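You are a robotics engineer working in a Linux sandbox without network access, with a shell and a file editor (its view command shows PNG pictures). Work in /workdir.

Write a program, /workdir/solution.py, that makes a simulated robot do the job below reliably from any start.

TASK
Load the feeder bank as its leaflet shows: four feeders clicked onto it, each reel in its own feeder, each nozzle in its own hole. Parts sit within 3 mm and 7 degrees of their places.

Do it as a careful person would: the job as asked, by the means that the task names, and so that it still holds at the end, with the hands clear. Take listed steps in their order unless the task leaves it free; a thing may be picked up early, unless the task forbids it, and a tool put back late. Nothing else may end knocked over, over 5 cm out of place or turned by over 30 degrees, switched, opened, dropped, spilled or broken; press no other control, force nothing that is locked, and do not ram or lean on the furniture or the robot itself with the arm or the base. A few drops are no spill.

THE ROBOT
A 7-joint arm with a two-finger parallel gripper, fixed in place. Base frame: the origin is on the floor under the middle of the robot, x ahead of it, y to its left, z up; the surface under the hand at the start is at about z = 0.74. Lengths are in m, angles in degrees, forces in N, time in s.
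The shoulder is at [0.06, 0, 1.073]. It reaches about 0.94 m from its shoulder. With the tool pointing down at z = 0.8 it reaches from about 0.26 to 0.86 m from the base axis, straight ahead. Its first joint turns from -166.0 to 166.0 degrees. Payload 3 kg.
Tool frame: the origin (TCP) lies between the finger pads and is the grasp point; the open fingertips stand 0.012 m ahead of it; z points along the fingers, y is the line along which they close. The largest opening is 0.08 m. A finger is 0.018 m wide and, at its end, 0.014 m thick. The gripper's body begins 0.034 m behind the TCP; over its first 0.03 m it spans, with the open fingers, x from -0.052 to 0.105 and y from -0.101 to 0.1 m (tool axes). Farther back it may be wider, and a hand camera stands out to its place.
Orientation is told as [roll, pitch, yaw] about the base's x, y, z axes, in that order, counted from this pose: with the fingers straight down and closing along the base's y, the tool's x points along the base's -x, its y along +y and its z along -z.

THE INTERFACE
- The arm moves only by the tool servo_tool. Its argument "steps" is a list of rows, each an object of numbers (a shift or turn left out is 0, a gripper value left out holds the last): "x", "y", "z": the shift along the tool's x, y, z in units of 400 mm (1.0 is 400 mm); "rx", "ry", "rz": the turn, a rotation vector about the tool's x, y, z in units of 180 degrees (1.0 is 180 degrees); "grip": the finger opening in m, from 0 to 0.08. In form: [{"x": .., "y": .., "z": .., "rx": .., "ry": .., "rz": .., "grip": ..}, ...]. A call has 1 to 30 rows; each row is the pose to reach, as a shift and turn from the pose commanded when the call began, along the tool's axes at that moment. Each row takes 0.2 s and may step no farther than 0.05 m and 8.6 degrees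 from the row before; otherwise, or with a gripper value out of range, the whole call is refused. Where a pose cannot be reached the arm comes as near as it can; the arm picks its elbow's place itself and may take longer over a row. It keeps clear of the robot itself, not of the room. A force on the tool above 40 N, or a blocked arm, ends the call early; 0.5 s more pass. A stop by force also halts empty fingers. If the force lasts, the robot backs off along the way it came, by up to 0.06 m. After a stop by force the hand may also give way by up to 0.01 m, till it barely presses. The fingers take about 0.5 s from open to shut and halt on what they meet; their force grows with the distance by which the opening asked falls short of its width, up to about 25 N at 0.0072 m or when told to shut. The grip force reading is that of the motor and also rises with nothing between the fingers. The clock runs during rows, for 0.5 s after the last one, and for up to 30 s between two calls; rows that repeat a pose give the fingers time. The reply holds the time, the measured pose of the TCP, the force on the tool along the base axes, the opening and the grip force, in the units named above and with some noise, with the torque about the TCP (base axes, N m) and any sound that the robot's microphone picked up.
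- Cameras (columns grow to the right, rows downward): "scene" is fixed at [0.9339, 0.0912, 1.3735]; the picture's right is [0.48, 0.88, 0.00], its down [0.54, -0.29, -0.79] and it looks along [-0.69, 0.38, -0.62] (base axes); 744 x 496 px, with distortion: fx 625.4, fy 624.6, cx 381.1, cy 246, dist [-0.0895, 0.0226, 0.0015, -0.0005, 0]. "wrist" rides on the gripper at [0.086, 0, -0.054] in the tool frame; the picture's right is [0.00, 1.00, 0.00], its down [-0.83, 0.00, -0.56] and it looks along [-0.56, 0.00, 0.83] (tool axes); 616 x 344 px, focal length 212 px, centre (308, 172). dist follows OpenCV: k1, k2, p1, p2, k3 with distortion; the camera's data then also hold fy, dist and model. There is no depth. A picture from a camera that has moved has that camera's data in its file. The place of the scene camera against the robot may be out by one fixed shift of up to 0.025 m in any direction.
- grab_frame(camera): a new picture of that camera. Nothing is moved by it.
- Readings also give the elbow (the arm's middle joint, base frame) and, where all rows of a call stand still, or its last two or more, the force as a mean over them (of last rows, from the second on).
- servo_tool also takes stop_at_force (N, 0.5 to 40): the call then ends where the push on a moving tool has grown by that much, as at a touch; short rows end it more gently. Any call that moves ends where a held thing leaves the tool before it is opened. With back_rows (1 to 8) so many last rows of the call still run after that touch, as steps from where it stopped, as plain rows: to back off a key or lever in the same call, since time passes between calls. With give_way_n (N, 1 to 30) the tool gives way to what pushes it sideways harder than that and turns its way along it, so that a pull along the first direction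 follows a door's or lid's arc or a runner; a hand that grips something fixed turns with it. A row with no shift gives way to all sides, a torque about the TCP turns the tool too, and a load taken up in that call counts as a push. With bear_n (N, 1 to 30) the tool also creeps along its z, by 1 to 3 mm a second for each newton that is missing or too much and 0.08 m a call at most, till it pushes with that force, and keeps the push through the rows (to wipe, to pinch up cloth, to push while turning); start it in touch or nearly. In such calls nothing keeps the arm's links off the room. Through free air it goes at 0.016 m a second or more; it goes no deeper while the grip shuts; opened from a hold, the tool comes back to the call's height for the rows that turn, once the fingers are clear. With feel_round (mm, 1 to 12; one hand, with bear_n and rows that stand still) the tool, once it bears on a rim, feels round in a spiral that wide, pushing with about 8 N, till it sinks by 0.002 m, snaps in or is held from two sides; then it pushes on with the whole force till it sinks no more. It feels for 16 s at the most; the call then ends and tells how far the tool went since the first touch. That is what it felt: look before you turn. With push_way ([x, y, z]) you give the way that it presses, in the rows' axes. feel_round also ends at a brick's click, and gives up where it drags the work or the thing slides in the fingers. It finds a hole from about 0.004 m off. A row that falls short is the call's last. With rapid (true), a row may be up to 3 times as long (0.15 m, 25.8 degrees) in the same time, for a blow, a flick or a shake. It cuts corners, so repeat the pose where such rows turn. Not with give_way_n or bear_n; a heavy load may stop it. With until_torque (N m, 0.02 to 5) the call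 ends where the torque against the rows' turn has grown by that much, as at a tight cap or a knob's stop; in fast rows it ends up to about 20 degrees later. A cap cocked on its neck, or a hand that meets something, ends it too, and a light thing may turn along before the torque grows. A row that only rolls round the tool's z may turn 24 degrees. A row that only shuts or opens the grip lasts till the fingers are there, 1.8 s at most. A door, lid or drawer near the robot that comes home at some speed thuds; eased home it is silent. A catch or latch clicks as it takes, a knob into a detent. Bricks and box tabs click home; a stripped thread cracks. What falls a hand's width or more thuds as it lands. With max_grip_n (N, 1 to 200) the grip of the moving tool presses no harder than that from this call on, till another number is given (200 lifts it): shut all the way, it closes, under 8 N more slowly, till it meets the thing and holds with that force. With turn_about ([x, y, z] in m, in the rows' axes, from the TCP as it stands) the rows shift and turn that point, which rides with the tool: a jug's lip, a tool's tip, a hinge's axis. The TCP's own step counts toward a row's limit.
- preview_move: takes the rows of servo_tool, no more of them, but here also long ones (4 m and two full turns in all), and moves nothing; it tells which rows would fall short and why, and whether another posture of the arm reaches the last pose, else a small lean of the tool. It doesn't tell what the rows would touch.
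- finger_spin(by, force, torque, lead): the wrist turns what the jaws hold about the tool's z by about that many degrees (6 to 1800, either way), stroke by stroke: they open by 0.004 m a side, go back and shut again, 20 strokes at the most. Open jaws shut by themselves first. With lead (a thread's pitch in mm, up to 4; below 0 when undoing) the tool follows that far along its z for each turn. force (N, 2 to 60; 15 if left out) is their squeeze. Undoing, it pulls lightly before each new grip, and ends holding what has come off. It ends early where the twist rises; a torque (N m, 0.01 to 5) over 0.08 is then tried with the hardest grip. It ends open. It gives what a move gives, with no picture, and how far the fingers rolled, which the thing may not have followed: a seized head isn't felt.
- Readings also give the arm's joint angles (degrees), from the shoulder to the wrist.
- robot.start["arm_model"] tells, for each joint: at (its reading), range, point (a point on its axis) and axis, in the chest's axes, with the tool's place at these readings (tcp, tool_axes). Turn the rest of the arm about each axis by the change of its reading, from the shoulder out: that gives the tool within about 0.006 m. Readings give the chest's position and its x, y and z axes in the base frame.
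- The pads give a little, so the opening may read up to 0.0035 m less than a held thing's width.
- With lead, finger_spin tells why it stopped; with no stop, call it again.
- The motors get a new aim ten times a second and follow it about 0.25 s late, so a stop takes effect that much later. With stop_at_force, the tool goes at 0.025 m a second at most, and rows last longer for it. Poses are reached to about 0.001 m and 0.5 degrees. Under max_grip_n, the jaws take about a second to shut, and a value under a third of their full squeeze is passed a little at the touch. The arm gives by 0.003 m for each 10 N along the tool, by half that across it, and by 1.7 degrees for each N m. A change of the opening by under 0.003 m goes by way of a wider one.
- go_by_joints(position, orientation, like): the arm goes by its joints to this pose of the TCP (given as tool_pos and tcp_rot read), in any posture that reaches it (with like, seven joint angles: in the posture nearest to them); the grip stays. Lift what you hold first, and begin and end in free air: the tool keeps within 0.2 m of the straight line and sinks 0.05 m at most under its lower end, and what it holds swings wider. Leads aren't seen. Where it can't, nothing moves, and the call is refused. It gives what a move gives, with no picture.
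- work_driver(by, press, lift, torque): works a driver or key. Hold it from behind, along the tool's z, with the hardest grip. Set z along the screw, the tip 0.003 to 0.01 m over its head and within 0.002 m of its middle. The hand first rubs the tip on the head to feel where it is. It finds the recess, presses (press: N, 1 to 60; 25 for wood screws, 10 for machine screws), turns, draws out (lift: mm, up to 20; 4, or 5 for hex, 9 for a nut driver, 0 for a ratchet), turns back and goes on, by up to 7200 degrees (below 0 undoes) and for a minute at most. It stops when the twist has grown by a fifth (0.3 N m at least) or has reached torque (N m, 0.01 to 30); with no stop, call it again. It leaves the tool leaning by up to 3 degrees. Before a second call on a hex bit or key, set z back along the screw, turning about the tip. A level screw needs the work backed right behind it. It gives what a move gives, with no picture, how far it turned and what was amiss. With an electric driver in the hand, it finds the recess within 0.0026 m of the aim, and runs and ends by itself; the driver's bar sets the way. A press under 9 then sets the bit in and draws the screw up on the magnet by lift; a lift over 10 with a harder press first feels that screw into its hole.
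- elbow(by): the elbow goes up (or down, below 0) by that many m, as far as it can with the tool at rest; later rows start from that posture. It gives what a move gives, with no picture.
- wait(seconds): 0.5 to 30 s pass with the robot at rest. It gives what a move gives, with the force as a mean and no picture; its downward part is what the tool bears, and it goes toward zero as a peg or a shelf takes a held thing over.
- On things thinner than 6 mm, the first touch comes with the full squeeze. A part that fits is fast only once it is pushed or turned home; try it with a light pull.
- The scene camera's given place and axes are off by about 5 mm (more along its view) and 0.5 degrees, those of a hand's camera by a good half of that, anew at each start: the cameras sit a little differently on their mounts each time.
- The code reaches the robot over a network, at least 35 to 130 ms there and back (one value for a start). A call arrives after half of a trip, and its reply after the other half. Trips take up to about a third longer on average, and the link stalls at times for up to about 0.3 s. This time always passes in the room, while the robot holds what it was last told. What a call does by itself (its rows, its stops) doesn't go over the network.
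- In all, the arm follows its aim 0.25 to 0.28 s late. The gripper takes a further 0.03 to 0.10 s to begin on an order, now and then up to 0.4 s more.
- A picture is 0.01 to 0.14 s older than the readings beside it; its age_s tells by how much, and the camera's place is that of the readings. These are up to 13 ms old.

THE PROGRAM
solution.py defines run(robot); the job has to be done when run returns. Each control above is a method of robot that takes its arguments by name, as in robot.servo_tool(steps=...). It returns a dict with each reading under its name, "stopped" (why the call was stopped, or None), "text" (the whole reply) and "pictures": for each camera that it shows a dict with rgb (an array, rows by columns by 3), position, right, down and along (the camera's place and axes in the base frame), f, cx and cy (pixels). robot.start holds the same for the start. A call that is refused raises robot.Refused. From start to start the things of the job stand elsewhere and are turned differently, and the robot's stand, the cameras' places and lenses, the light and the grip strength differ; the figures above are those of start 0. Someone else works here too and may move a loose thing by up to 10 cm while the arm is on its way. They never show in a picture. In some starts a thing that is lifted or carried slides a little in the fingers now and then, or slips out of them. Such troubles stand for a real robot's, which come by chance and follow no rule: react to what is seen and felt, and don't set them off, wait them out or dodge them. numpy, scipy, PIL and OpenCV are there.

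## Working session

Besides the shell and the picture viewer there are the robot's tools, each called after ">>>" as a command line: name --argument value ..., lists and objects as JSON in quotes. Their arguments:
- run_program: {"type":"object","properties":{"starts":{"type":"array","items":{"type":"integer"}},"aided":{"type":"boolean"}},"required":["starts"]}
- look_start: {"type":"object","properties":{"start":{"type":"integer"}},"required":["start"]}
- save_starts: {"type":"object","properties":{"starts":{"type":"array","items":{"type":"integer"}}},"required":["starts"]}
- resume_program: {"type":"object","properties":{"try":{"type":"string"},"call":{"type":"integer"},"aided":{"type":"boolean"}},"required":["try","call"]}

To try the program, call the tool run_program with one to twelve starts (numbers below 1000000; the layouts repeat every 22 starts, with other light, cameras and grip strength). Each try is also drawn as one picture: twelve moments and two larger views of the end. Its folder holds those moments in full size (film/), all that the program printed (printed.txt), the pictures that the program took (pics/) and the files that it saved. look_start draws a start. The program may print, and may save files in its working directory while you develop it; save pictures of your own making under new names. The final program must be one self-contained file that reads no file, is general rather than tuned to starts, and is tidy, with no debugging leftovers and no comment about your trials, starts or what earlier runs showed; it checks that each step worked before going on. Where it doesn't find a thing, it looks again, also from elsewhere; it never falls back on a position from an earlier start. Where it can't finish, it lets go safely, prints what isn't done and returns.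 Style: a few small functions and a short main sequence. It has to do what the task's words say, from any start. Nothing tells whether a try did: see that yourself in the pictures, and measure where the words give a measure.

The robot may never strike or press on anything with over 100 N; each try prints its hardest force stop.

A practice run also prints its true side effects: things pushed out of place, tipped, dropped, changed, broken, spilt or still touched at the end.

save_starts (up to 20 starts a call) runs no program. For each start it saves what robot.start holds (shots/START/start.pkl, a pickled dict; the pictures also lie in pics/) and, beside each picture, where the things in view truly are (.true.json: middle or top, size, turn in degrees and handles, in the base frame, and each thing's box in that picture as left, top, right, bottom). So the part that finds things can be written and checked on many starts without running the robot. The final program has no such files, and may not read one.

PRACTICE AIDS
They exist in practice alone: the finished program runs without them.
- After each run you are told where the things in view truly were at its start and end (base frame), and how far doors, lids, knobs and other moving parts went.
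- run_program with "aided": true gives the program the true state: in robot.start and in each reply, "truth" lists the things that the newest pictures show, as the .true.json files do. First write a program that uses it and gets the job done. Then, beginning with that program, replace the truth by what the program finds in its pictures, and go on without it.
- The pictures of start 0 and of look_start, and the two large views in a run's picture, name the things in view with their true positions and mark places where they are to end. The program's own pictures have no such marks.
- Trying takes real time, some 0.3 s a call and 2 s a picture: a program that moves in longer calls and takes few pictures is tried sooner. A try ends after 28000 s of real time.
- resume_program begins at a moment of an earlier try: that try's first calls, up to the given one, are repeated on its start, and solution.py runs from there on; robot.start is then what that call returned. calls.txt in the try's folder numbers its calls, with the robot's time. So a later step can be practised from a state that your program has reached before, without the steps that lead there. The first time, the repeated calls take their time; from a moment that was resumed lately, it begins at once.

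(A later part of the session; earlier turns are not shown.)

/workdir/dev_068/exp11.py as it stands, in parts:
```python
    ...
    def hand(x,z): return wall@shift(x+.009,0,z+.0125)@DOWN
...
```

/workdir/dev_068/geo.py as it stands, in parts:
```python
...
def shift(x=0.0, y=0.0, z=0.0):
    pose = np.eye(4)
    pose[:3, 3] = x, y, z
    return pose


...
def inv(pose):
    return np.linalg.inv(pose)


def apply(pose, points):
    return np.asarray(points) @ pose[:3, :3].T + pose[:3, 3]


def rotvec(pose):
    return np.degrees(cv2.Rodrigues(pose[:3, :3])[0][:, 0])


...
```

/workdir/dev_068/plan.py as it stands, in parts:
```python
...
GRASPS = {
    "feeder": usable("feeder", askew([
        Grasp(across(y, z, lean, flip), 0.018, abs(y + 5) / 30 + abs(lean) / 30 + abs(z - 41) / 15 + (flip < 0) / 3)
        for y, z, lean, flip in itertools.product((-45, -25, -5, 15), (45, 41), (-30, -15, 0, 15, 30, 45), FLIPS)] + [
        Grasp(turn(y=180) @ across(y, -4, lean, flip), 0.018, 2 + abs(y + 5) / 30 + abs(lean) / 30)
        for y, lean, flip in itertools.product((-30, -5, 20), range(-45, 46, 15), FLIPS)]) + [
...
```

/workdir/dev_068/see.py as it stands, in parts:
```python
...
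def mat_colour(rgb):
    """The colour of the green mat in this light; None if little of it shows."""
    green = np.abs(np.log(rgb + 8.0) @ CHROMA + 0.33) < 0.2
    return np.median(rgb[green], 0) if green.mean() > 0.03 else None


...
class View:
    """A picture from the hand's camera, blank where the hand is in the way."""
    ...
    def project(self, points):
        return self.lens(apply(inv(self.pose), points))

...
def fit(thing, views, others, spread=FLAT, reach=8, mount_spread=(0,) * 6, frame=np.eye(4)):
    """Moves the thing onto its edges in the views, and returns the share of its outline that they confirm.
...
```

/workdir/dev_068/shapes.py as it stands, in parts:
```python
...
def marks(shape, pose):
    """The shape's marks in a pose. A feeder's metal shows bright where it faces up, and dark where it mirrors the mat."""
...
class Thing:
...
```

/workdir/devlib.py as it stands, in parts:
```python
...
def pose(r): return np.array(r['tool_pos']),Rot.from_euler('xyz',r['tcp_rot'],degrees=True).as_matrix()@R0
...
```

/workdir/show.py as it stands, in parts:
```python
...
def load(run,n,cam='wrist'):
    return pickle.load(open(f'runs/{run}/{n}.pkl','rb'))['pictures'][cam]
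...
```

```bash
cd /workdir; d=runs/070_start174; ls $d/film; python - <<'EOF'
import cv2,numpy as np,glob
d='/workdir/runs/070_start174/'
fs=[d+'pics/%03d_wrist.png'%n for n in (55,79,102,156,175,195)]+sorted(glob.glob(d+'film/0[345]*'))
t=[cv2.resize(cv2.imread(f),(616,380)) for f in fs]
cv2.imwrite('/workdir/v.png',np.vstack([np.hstack(t[i:i+3]) for i in (0,3,6)]))
EOF
for n in 055 079 102 156 175 195; do cat $d/pics/${n}_wrist.json; echo; done; sed -n '45,200p' $d/calls.txt | awk '{printf "%s:%s:%s ", $1,$2,substr($4,1,4)}'
```

```text
00_0s.png
01_44s.png
02_87s.png
03_122s.png
04_154s.png
05_235s.png
06_292s.png
07_402s.png
08_608s.png
09_933s.png
10_1097s.png
11_1262s.png
{"position": [0.0693, 0.6912, 0.9036], "right": [-0.0943, -0.9956, 0.0012], "down": [-0.9929, 0.0941, 0.0729], "along": [-0.0727, 0.0057, -0.9974], "f": 212.2, "cx": 308.0, "cy": 172.0, "age_s": 0.021}
{"position": [0.4535, 0.3057, 0.8845], "right": [-0.8657, 0.5006, 0.0021], "down": [-0.0361, -0.0666, 0.9971], "along": [0.4993, 0.8631, 0.0757], "f": 212.2, "cx": 308.0, "cy": 172.0, "age_s": 0.019}
{"position": [0.427, 0.2605, 0.8641], "right": [-0.8653, 0.5012, 0.001], "down": [-0.038, -0.0676, 0.997], "along": [0.4998, 0.8627, 0.0775], "f": 212.2, "cx": 308.0, "cy": 172.0, "age_s": 0.018}
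{"position": [0.4117, 0.2425, 0.8615], "right": [-0.8618, 0.5072, 0.0018], "down": [0.3948, 0.6685, 0.6302], "along": [0.3185, 0.5439, -0.7764], "f": 212.2, "cx": 308.0, "cy": 172.0, "age_s": 0.039}
{"position": [0.5651, 0.3126, 0.992], "right": [1.0, -0.0009, -0.0003], "down": [-0.0008, -0.6318, -0.7752], "along": [0.0004, 0.7752, -0.6318], "f": 212.2, "cx": 308.0, "cy": 172.0, "age_s": 0.035}
{"position": [0.5664, 0.2526, 0.947], "right": [1.0, -0.0008, -0.0016], "down": [-0.0017, -0.6307, -0.776], "along": [-0.0005, 0.776, -0.6307], "f": 212.2, "cx": 308.0, "cy": 172.0, "age_s": 0.048}
45:85.3:go_b 46:85.4:grab 47:86.5:go_b 48:87.3:go_b 49:88.2:go_b 50:89.0:go_b 51:89.8:go_b 52:90.7:go_b 53:91.5:go_b 54:92.7:serv 55:94.7:serv 56:96.0:go_b 57:97.7:go_b 58:98.6:go_b 59:99.6:go_b 60:102.2:go_b 61:103.9:go_b 62:105.7:go_b 63:107.5:go_b 64:108.5:go_b 65:109.4:go_b 66:109.5:grab 67:110.3:go_b 68:111.2:go_b 69:112.0:go_b 70:112.8:go_b 71:113.7:go_b 72:114.5:go_b 73:115.4:go_b 74:116.2:go_b 75:117.0:go_b 76:117.9:go_b 77:121.7:serv 78:122.5:serv 79:123.5:serv 80:124.8:serv 81:125.6:go_b 82:126.5:go_b 83:127.3:go_b 84:128.3:go_b 85:128.4:grab 86:131.3:serv 87:133.1:go_b 88:134.8:go_b 89:136.5:go_b 90:138.2:go_b 91:139.5:serv 92:140.4:go_b 93:140.5:grab 94:142.9:go_b 95:143.0:grab 96:144.6:go_b 97:144.7:grab 98:147.2:go_b 99:148.9:go_b 100:150.5:go_b 101:152.2:go_b 102:153.9:go_b 103:154.0:grab 104:156.0:go_b 105:156.1:grab 106:157.7:go_b 107:157.8:grab 108:171.6:go_b 109:171.7:grab 110:172.6:go_b 111:174.3:go_b 112:176.1:go_b 113:177.9:go_b 114:178.8:go_b 115:178.9:grab 116:179.8:go_b 117:181.5:go_b 118:183.2:go_b 119:184.9:go_b 120:185.8:go_b 121:185.9:grab 122:186.9:go_b 123:188.7:go_b 124:190.5:go_b 125:191.5:go_b 126:191.6:grab 127:211.4:serv 128:213.1:go_b 129:214.8:go_b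 130:216.5:go_b 131:217.4:go_b 132:217.5:grab 133:218.5:go_b 134:219.4:go_b 135:220.2:go_b 136:221.1:go_b 137:221.9:go_b 138:222.8:go_b 139:223.6:go_b 140:224.9:serv 141:226.9:serv 142:228.0:go_b 143:229.0:go_b 144:230.0:go_b 145:231.6:go_b 146:233.2:go_b 147:234.8:go_b 148:235.7:go_b 149:235.8:grab 150:236.7:go_b 151:237.5:go_b 152:238.3:go_b 153:239.2:go_b 154:240.0:go_b 155:240.8:go_b 156:241.7:go_b 157:242.5:go_b 158:243.4:go_b 159:244.2:go_b 160:247.8:serv 161:248.6:serv 162:249.6:serv 163:250.6:serv 164:251.5:go_b 165:252.3:go_b 166:253.2:go_b 167:254.0:go_b 168:254.1:grab 169:255.5:serv 170:256.6:go_b 171:257.6:go_b 172:258.6:go_b 173:260.4:go_b 174:262.2:go_b 175:264.0:go_b 176:265.8:go_b 177:267.7:go_b 178:268.7:go_b 179:269.7:go_b 180:270.7:go_b 181:271.6:go_b 182:271.8:grab 183:272.8:go_b 184:273.6:go_b 185:274.4:go_b 186:275.3:go_b 187:276.1:go_b 188:277.0:go_b 189:277.8:go_b 190:279.0:serv 191:281.0:serv 192:282.1:go_b 193:283.1:go_b 194:284.7:go_b 195:286.3:go_b 196:288.0:go_b 197:289.6:go_b 198:290.6:go_b 199:291.6:go_b 200:291.7:grab 
```

View /workdir/v.png

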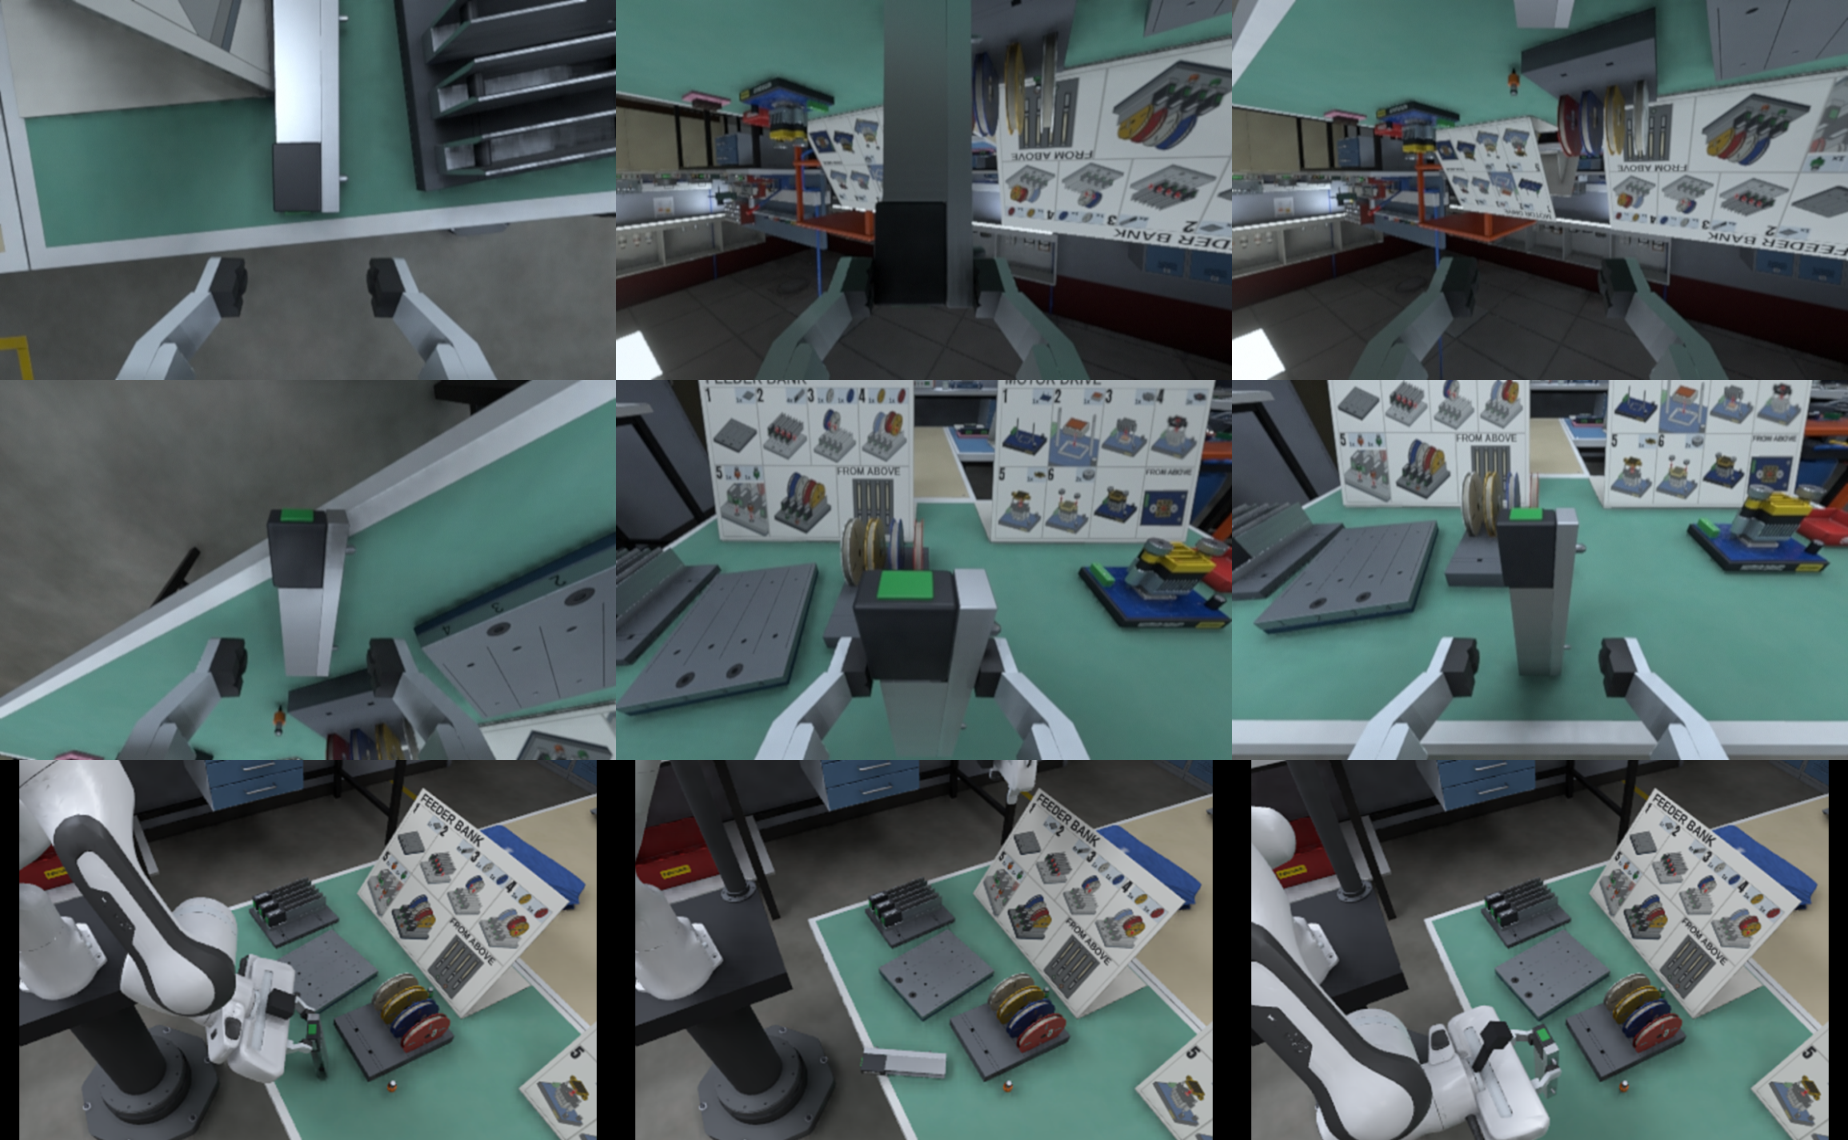

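```bash
cd /workdir; d=runs/070_start174; python - <<'EOF'
import cv2,numpy as np,glob
d='/workdir/runs/070_start174/'
fs=[d+'pics/%03d_wrist.png'%n for n in (210,230,251,287,319,323,340)]+sorted(glob.glob(d+'film/0[67]*'))
t=[cv2.resize(cv2.imread(f),(616,380)) for f in fs]
cv2.imwrite('/workdir/v.png',np.vstack([np.hstack(t[i:i+3]) for i in (0,3,6)]))
EOF
for n in 323 340; do cat $d/pics/${n}_wrist.json; echo; done; sed -n '200,310p' $d/calls.txt | awk '{printf "%s:%s:%s ", $1,$2,substr($4,1,4)}'
```

```text
{"position": [0.093, 0.4162, 0.9084], "right": [-0.9942, -0.0654, 0.085], "down": [-0.0078, 0.8347, 0.5507], "along": [-0.1069, 0.5469, -0.8303], "f": 212.2, "cx": 308.0, "cy": 172.0, "age_s": 0.024}
{"position": [0.3635, 0.2357, 1.124], "right": [-0.5426, 0.8401, -0.0007], "down": [0.695, 0.4493, 0.5614], "along": [0.4718, 0.304, -0.8276], "f": 212.2, "cx": 308.0, "cy": 172.0, "age_s": 0.023}
200:291.7:grab 201:292.7:go_b 202:293.6:go_b 203:294.5:go_b 204:295.3:go_b 205:296.2:go_b 206:297.0:go_b 207:297.8:go_b 208:298.7:go_b 209:301.1:serv 210:301.9:serv 211:302.9:serv 212:304.7:serv 213:305.6:go_b 214:306.5:go_b 215:307.3:go_b 216:308.3:go_b 217:308.4:grab 218:309.9:serv 219:311.7:go_b 220:311.8:grab 221:312.8:go_b 222:313.7:go_b 223:314.5:go_b 224:315.4:go_b 225:316.2:go_b 226:317.1:go_b 227:317.9:go_b 228:319.1:serv 229:321.1:serv 230:322.1:go_b 231:323.1:go_b 232:325.3:go_b 233:326.9:go_b 234:327.9:go_b 235:327.9:grab 236:328.9:go_b 237:329.9:go_b 238:330.7:go_b 239:331.6:go_b 240:332.4:go_b 241:333.2:go_b 242:334.1:go_b 243:336.3:serv 244:337.1:serv 245:338.1:serv 246:339.6:serv 247:340.4:go_b 248:341.3:go_b 249:342.1:go_b 250:343.1:go_b 251:343.2:grab 252:344.9:serv 253:347.2:go_b 254:347.3:grab 255:349.1:go_b 256:349.9:go_b 257:350.8:go_b 258:351.6:go_b 259:352.5:go_b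 260:353.3:go_b 261:354.1:go_b 262:355.4:serv 263:357.4:serv 264:358.4:go_b 265:359.3:go_b 266:360.7:go_b 267:361.6:go_b 268:362.6:go_b 269:362.7:grab 270:363.7:go_b 271:364.6:go_b 272:365.5:go_b 273:366.4:go_b 274:367.2:go_b 275:368.1:go_b 276:368.9:go_b 277:371.3:serv 278:372.1:serv 279:373.2:serv 280:374.6:serv 281:375.5:go_b 282:376.3:go_b 283:377.2:go_b 284:378.2:go_b 285:378.3:grab 286:379.6:serv 287:381.0:go_b 288:381.1:grab 289:382.1:go_b 290:383.0:go_b 291:383.8:go_b 292:384.6:go_b 293:385.5:go_b 294:386.4:go_b 295:387.2:go_b 296:388.5:serv 297:390.5:serv 298:391.5:go_b 299:392.4:go_b 300:393.6:serv 301:394.6:go_b 302:396.0:go_b 303:397.4:serv 304:399.8:go_b 305:399.9:grab 306:401.6:go_b 307:401.7:grab 308:403.5:go_b 309:403.6:grab 310:405.3:go_b 
```

View /workdir/v.png

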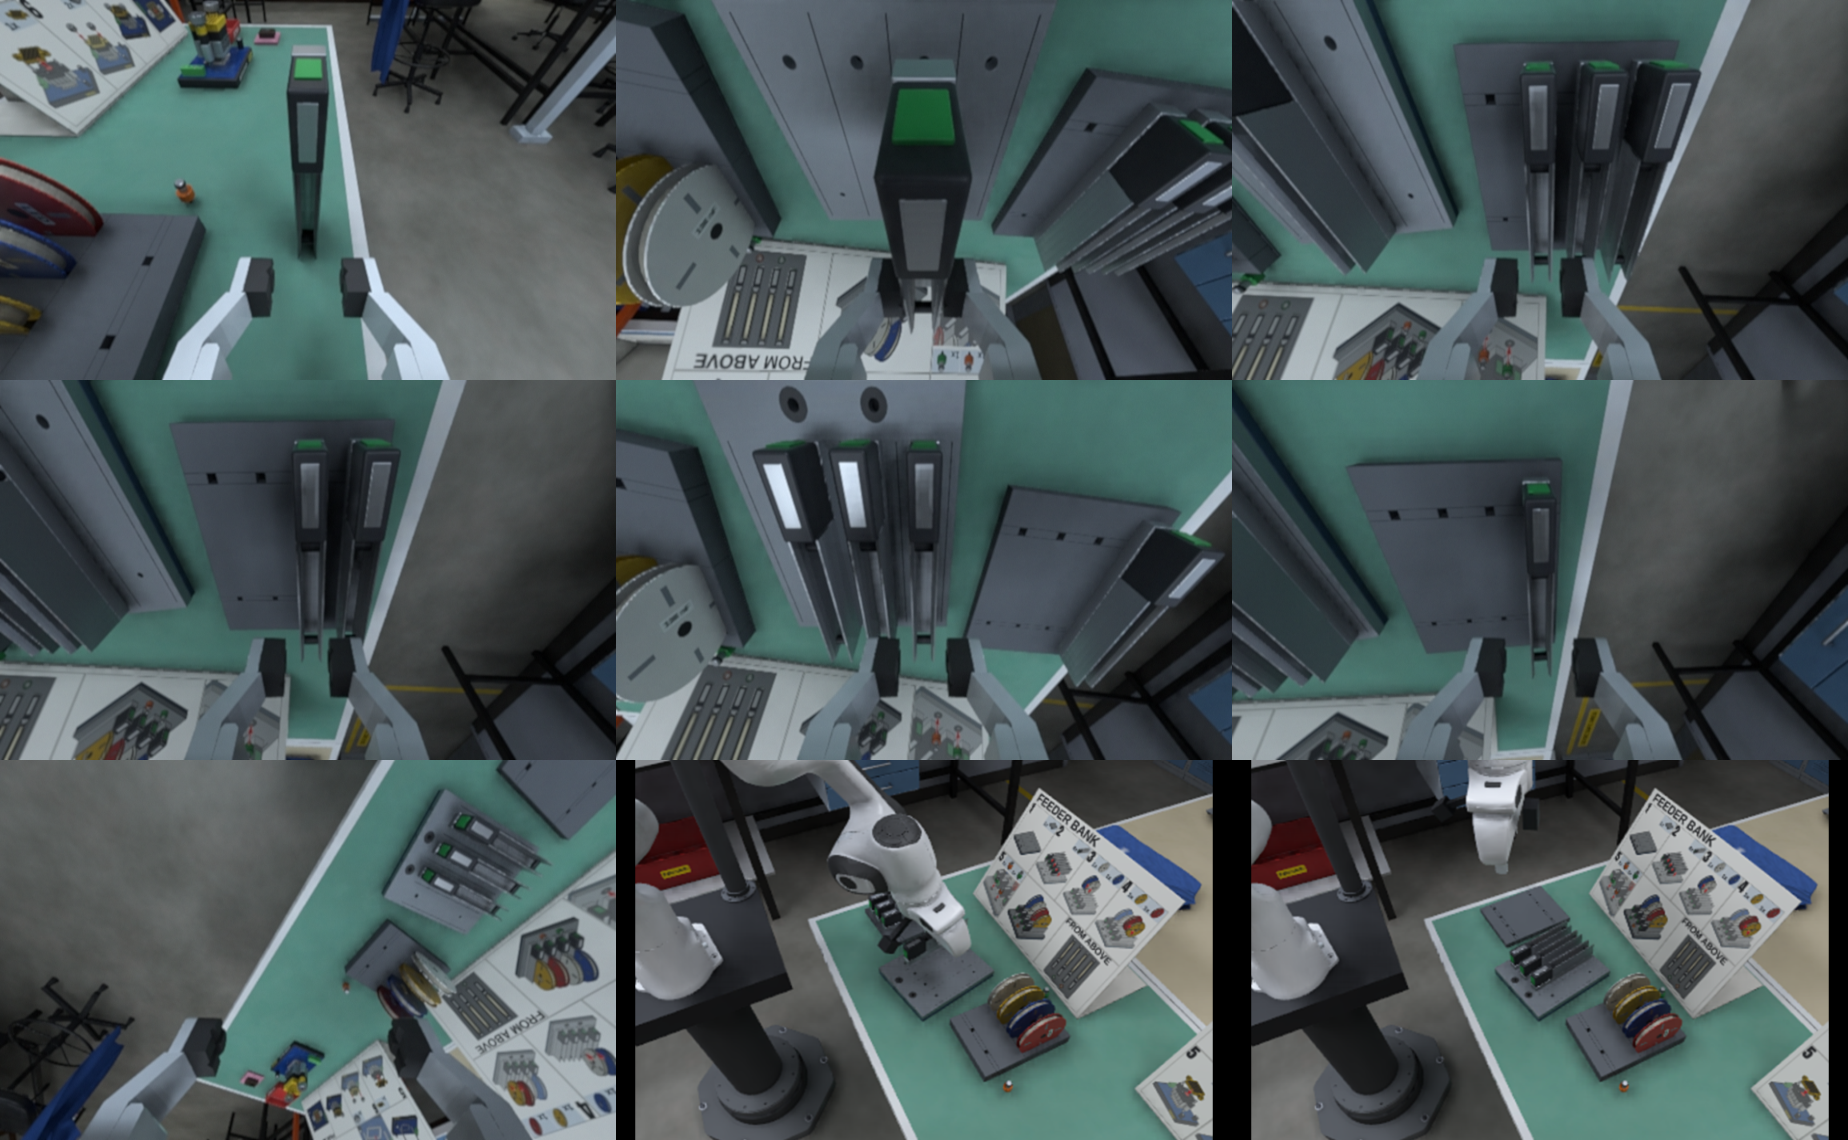

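```bash
cd /workdir; d=runs/070_start177; ls $d/film; grep -v -E "^[0-9]+ [0-9.]+ s [a-z_]+$" $d/calls.txt | head; grep grab $d/calls.txt | awk '{printf "%s:%s ", $1,$2}'; echo; ls $d/pics | grep wrist.png | tr '\n' ' ' | sed 's/_wrist.png//g'; grep -c grab $d/calls.txt
```

```text
00_0s.png
01_33s.png
02_81s.png
03_120s.png
04_150s.png
05_210s.png
06_260s.png
07_356s.png
08_439s.png
09_601s.png
10_702s.png
11_802s.png
6:5.5 9:9.5 11:11.3 13:13.8 19:23.1 21:25.4 23:27.1 25:33.6 31:41.0 37:49.1 42:80.3 56:96.7 75:116.1 81:124.5 98:143.5 118:163.4 130:179.7 148:201.2 164:216.8 170:225.7 184:242.8 203:261.9 215:277.2 231:294.6 248:312.6 251:316.1 266:332.3 282:348.2 285:351.4 299:365.6 316:381.9 346:416.6 361:432.1 380:449.0 383:452.2 398:468.9 418:488.8 421:491.6 435:506.9 454:525.5 457:528.5 472:543.7 492:563.6 501:573.4 524:598.4 540:613.4 545:619.2 562:638.4 564:640.9 566:642.7 572:651.4 574:653.7 576:655.3 579:665.7 585:673.4 591:681.2 596:687.6 601:697.1 615:711.9 634:731.0 655:755.2 657:757.1 659:758.9 665:768.2 667:770.5 669:772.1 672:781.0 678:788.7 684:796.5 689:802.4 
000 007 010 013 015 023 025 028 031 038 045 051 068 090 097 117 139 153 173 190 197 212 233 246 263 281 284 300 317 320 335 353 385 400 420 423 439 460 463 477 497 500 516 536 546 569 586 591 609 611 613 619 621 623 626 633 639 644 649 664 683 705 707 709 715 717 719 723 729 735 740 70
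```

View /workdir/runs/070_start177/film.png

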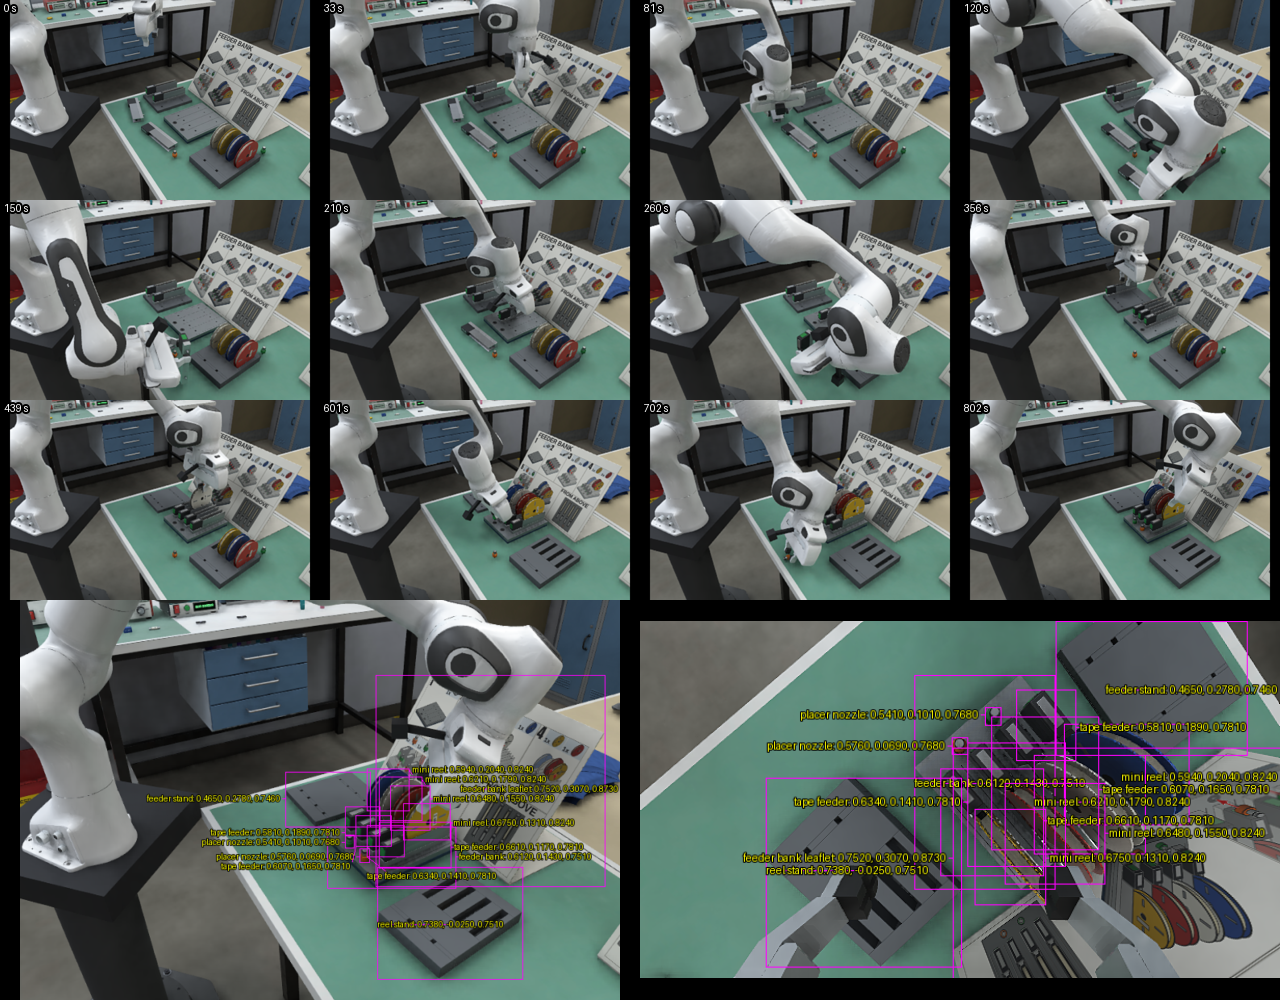

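```bash
cd /workdir; d=runs/070_start177; sed -n '596,660p' $d/calls.txt | awk '{printf "%s:%s:%s ", $1,$2,substr($4,1,4)}'; echo; for n in 633 639 644 649 664 683 705; do cat $d/pics/${n}_wrist.json; echo; done; python - <<'EOF'
import cv2,numpy as np,glob
d='/workdir/runs/070_start177/'
fs=[d+'pics/%03d_wrist.png'%n for n in (644,649,664,683,705)]+sorted(glob.glob(d+'film/10*'))
t=[cv2.resize(cv2.imread(f),(616,380)) for f in fs]
cv2.imwrite('/workdir/v.png',np.vstack([np.hstack(t[i:i+3]) for i in (0,3)]))
EOF
cat mkstate.py
```

```text
596:687.6:grab 597:692.8:serv 598:694.3:go_b 599:695.9:go_b 600:697.0:go_b 601:697.1:grab 602:698.1:go_b 603:698.9:go_b 604:699.8:go_b 605:700.6:go_b 606:701.5:go_b 607:702.3:go_b 608:703.2:go_b 609:704.4:serv 610:706.5:serv 611:707.5:go_b 612:709.2:go_b 613:710.9:go_b 614:711.8:go_b 615:711.9:grab 616:712.8:go_b 617:713.7:go_b 618:714.5:go_b 619:715.6:serv 620:716.4:go_b 621:717.8:go_b 622:718.6:go_b 623:719.5:go_b 624:720.3:go_b 625:721.4:serv 626:722.2:go_b 627:723.1:go_b 628:724.2:go_b 629:725.3:go_b 630:727.1:go_b 631:728.9:go_b 632:729.9:go_b 633:730.9:go_b 634:731.0:grab 635:731.9:go_b 636:732.9:go_b 637:733.8:go_b 638:734.6:go_b 639:735.5:go_b 640:736.4:go_b 641:737.4:go_b 642:738.5:serv 643:739.3:serv 644:740.4:serv 645:741.6:serv 646:742.5:go_b 647:743.4:go_b 648:744.2:go_b 649:745.2:go_b 650:748.1:serv 651:749.7:go_b 652:751.4:go_b 653:753.0:serv 654:755.0:go_b 655:755.2:grab 656:757.0:go_b 657:757.1:grab 658:758.7:go_b 659:758.9:grab 660:761.4:go_b 
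{"position": [0.5718, 0.1102, 1.0099], "right": [-0.9928, -0.12, 0.0006], "down": [-0.1196, 0.9899, 0.0761], "along": [-0.0097, 0.0755, -0.9971], "f": 212.2, "cx": 308.0, "cy": 172.0, "age_s": 0.095}
{"position": [0.5809, 0.0271, 1.01], "right": [0.9929, 0.1195, 0.0012], "down": [0.119, -0.99, 0.0761], "along": [0.0103, -0.0754, -0.9971], "f": 212.2, "cx": 308.0, "cy": 172.0, "age_s": 0.091}
{"position": [0.6188, 0.0723, 1.0102], "right": [-0.1191, 0.9929, 0.0039], "down": [0.9902, 0.1185, 0.0739], "along": [0.073, 0.0127, -0.9972], "f": 212.2, "cx": 308.0, "cy": 172.0, "age_s": 0.091}
{"position": [0.4779, -0.0964, 0.8952], "right": [-0.6388, 0.7693, -0.003], "down": [0.7595, 0.6313, 0.1569], "along": [0.1226, 0.098, -0.9876], "f": 212.2, "cx": 308.0, "cy": 172.0, "age_s": 0.108}
{"position": [0.7325, -0.0209, 0.8666], "right": [0.6256, 0.7802, -0.0005], "down": [0.6445, -0.5164, 0.5639], "along": [0.4397, -0.3531, -0.8258], "f": 212.2, "cx": 308.0, "cy": 172.0, "age_s": 0.108}
{"position": [0.5906, 0.0976, 0.915], "right": [0.8912, -0.4537, 0.0006], "down": [-0.4537, -0.8911, -0.0163], "along": [0.0079, 0.0142, -0.9999], "f": 212.2, "cx": 308.0, "cy": 172.0, "age_s": 0.104}
{"position": [0.4239, -0.0879, 1.1231], "right": [0.206, 0.9786, 0.0026], "down": [0.8074, -0.1715, 0.5644], "along": [0.5528, -0.1142, -0.8254], "f": 212.2, "cx": 308.0, "cy": 172.0, "age_s": 0.115}
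from dat import *
def state(run,n):
    s=snaps(run)[n]; w=wload(run,int(sorted(glob.glob(f'/workdir/runs/{run}/world*'))[0][-8:-4]))
    st={k:w['start'][k] for k in ('arm_model','chest position','chest axes','pictures')}
    conv=lambda o: {k:conv(v) for k,v in o.items()} if isinstance(o,dict) else np.asarray(o).tolist()
    return f"\nSTATE={dict(start=conv(st),things=[(n,P.tolist()) for n,P in s['things']],mount=s['mount'].tolist(),mat=s['mat'].tolist(),hand=s['hand'].tolist())!r}\n"
if __name__=='__main__': print(state(sys.argv[1],int(sys.argv[2])))
```

View /workdir/v.png

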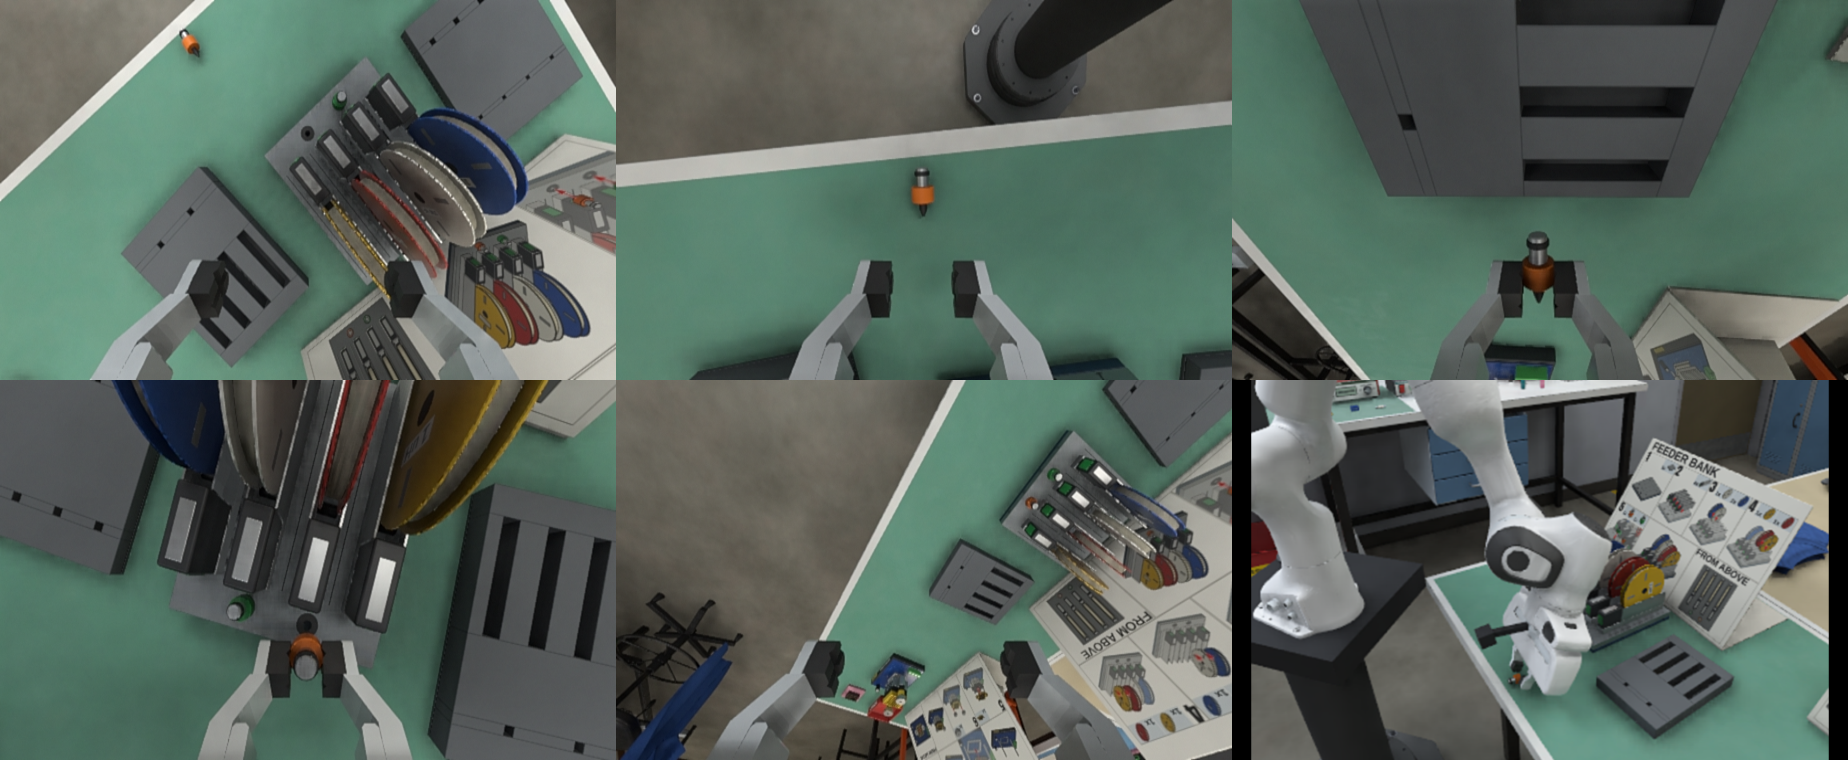

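```bash
cd /workdir; cp -r dev dev_070; cp solution.py sol_070.py; cat > t84.py <<'EOF'
import json,cv2,numpy as np
from sol_070 import *
def view(d,n,opening,mat=None):
    j=json.load(open(f'{d}/pics/{n:03d}_wrist.json')); j['rgb']=cv2.imread(f'{d}/pics/{n:03d}_wrist.png')[...,::-1]
    cam=shift(*j['position']); cam[:3,:3]=np.transpose([j[a] for a in('right','down','along')])
    mount=shift(0.086,0,-0.054); mount[:3,:3]=np.transpose([[0,1,0],[-.8271,0,-.562],[-.562,0,.8271]])
    return View(j,cam@inv(mount),opening,mount,mat_colour(j['rgb']) if mat is None else mat),j['rgb']
d='runs/070_start174'
mat=mat_colour(cv2.imread(d+'/pics/008_wrist.png')[...,::-1])
out=[]
for n in (55,79,156,175):
    v,rgb=view(d,n,0.045,mat); print(n,np.round(v.hand,3)[:3])
    if n in (55,156): continue
    best=[]
    for g in GRASPS['feeder']:
        if g.width>0.04:
            P=v.hand@inv(g.pose)
            if P[2,1]<-0.9995 and abs(apply(P,[0,0.076,0])[2]-0.79)<0.006: best.append(g)
    for g in best:
        t=Thing('feeder',v.hand@inv(g.pose)); P=t.pose
        im=cv2.resize(rgb[...,::-1],None,fx=2,fy=2)
        for c,cor in marks(t.shape,P):
            cv2.polylines(im,[cv2.convexHull((2*v.project(cor)+.5).astype('i4'))],True,(0,0,255),1)
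        s=fit(t,[v],[],(6,2,6,0.5,8,0.5),frame=v.hand)
        for c,cor in marks(t.shape,t.pose):
            cv2.polylines(im,[cv2.convexHull((2*v.project(cor)+.5).astype('i4'))],True,(0,255,255),1)
        E=inv(P)@t.pose
        print(np.round(g.pose[:3,3]*1000,1),round(s,2),np.round(E[:3,3]*1000,1),np.round(rotvec(E),1))
        out.append(im[:,466:766])
cv2.imwrite('v.png',np.hstack(out))
EOF
python t84.py; cat > solution.py <<'EOF'
def run(robot):
    print(robot.start["text"][:900])
EOF
```

```text
55 [[ 0.862 -0.094  0.498  0.022]
 [-0.081 -0.996 -0.048  0.696]
 [ 0.5    0.001 -0.866  0.814]]
79 [[-0.251 -0.866  0.433  0.498]
 [-0.43   0.501  0.751  0.383]
 [-0.867  0.002 -0.498  0.932]]
[-12.8 -67.   22.5] 0.31 [1.5 1.2 0.4] [ 0.   0.  -1.4]
[-16.8 -67.   22.5] 0.3 [-0.4  0.8  0.5] [ 0.1 -0.  -2.9]
[ 12.8 -67.   22.5] 0.51 [-2.4  1.  -0.3] [0.  0.  2.2]
[ 16.8 -67.   22.5] 0.52 [ 0.1  0.7 -0.4] [-0.1 -0.   3.2]
156 [[-0.506 -0.862  0.042  0.457]
 [-0.859  0.507  0.074  0.32 ]
 [-0.085  0.002 -0.996  0.815]]
175 [[ 0.     1.     0.001  0.565]
 [ 0.087 -0.001  0.996  0.359]
 [ 0.996 -0.    -0.087  0.902]]
[ -6.2 -36.   22.5] 0.67 [ 0.1 -2.2 -0.4] [-0.  -0.  -0.7]
[-10.7 -36.   22.5] 0.68 [-4.3 -2.1 -0.4] [-0.  -0.  -0.7]
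[-14.7 -36.   22.5] 0.68 [-8.2 -2.1 -0.5] [-0.  -0.  -0.7]
[  6.2 -36.   22.5] 0.33 [-0.3 -0.8  0.2] [-0.1  0.1 -0.1]
[ 10.7 -36.   22.5] 0.33 [ 4.  -0.5  0.3] [-0.1  0.  -0.2]
[ 14.7 -36.   22.5] 0.27 [ 2.4  0.7 -0.1] [-0.  0.  3.]
```

View /workdir/v.png

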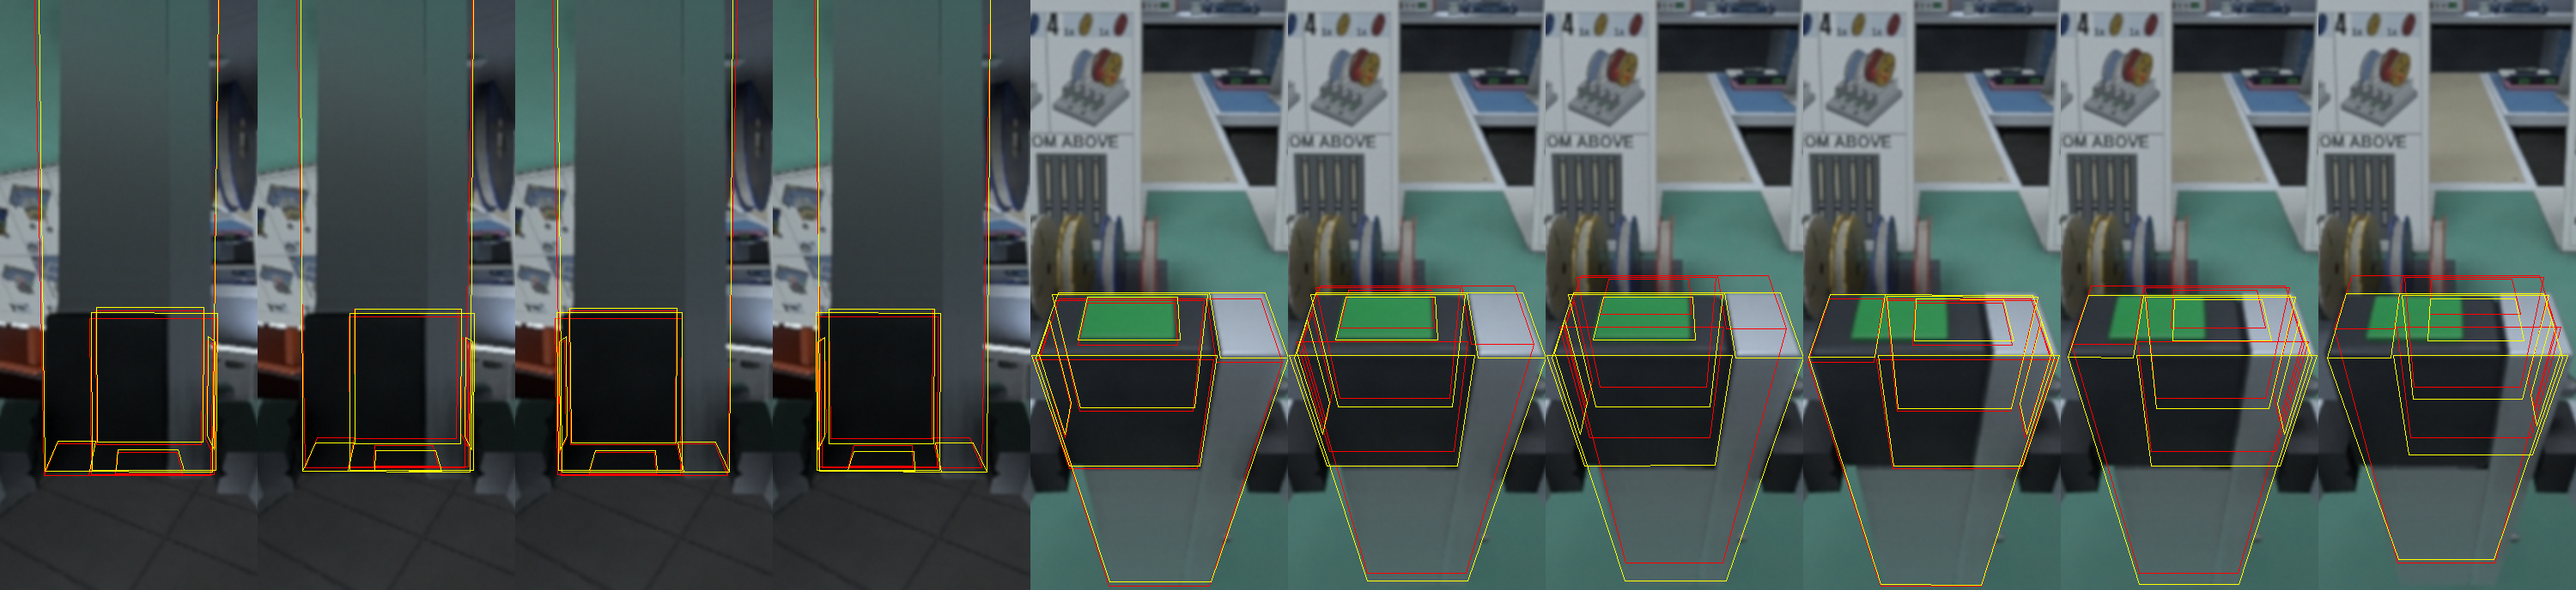

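>>> resume_program --try "070_start177" --call 649

```text
start 177: the program ran to its end; ended at 745 s after 0 calls; force stops 1, the hardest at 40 N; side effects: none; picture: runs/071_start177/film.png
truly, at the start (base frame, m): feeder bank middle [0.612, 0.143, 0.751], turned -42.0 degrees; mini reel middle [0.77, -0.011, 0.793], turned -39.0 degrees; mini reel middle [0.717, 0.031, 0.793], turned -39.0 degrees; mini reel middle [0.797, -0.033, 0.793], turned -39.0 degrees; mini reel middle [0.744, 0.01, 0.793], turned -39.0 degrees; placer nozzle middle [0.859, 0.04, 0.756], turned -168.0 degrees; placer nozzle middle [0.578, -0.054, 0.756], turned 102.0 degrees; tape feeder middle [0.429, 0.314, 0.772], turned -45.0 degrees; tape feeder middle [0.363, 0.16, 0.749], turned -143.0 degrees; tape feeder middle [0.477, 0.266, 0.772], turned -45.0 degrees; tape feeder middle [0.502, 0.03, 0.749], turned -117.0 degrees; feeder stand middle [0.465, 0.278, 0.746], turned -45.0 degrees; feeder bank leaflet middle [0.752, 0.307, 0.873], turned -45.0 degrees
truly, at the end (base frame, m): feeder bank middle [0.612, 0.143, 0.751], turned -42.0 degrees; mini reel middle [0.594, 0.204, 0.824], turned -42.0 degrees; mini reel middle [0.621, 0.179, 0.824], turned -42.0 degrees; mini reel middle [0.648, 0.155, 0.824], turned -42.0 degrees; mini reel middle [0.675, 0.131, 0.824], turned -42.0 degrees; placer nozzle middle [0.541, 0.101, 0.768], turned 167.0 degrees; placer nozzle middle [0.576, 0.069, 0.768], turned 97.0 degrees; tape feeder middle [0.661, 0.117, 0.781], turned -42.0 degrees; tape feeder middle [0.607, 0.165, 0.781], turned -42.0 degrees; tape feeder middle [0.581, 0.189, 0.781], turned -42.0 degrees; tape feeder middle [0.634, 0.141, 0.781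], turned -42.0 degrees; reel stand middle [0.738, -0.025, 0.751], turned -39.0 degrees; feeder stand middle [0.465, 0.278, 0.746], turned -45.0 degrees; feeder bank leaflet middle [0.752, 0.307, 0.873], turned -45.0 degrees
t: 745.2
tool_pos: [0.5582, 0.0318, 0.8271]
tcp_rot: [0.0, 35.2, -117.1]
force: [0.5, 0.3, 0.4]
wrist_torque: [0.0, -0.03, -0.03]
gripper_width: 0.0186
gripper_force: 0.0
joint angles: [-9.7, 18.5, 9.8, 137.4, 76.5, 28.9, 45.8]
elbow: [0.2377, -0.0162, 1.3465]
chest position: [-0.0001, -0.0001, 1.073]
chest axes: [[1.0, 0.0, 0.0], [0.0, 1.0, 0.0], [0.0, 0.0, 1.0]]
stops so far: 1, the hardest at 40 N
```

```bash
cd /workdir; cp sol_070.py solution.py
```

```text
(no output)
```

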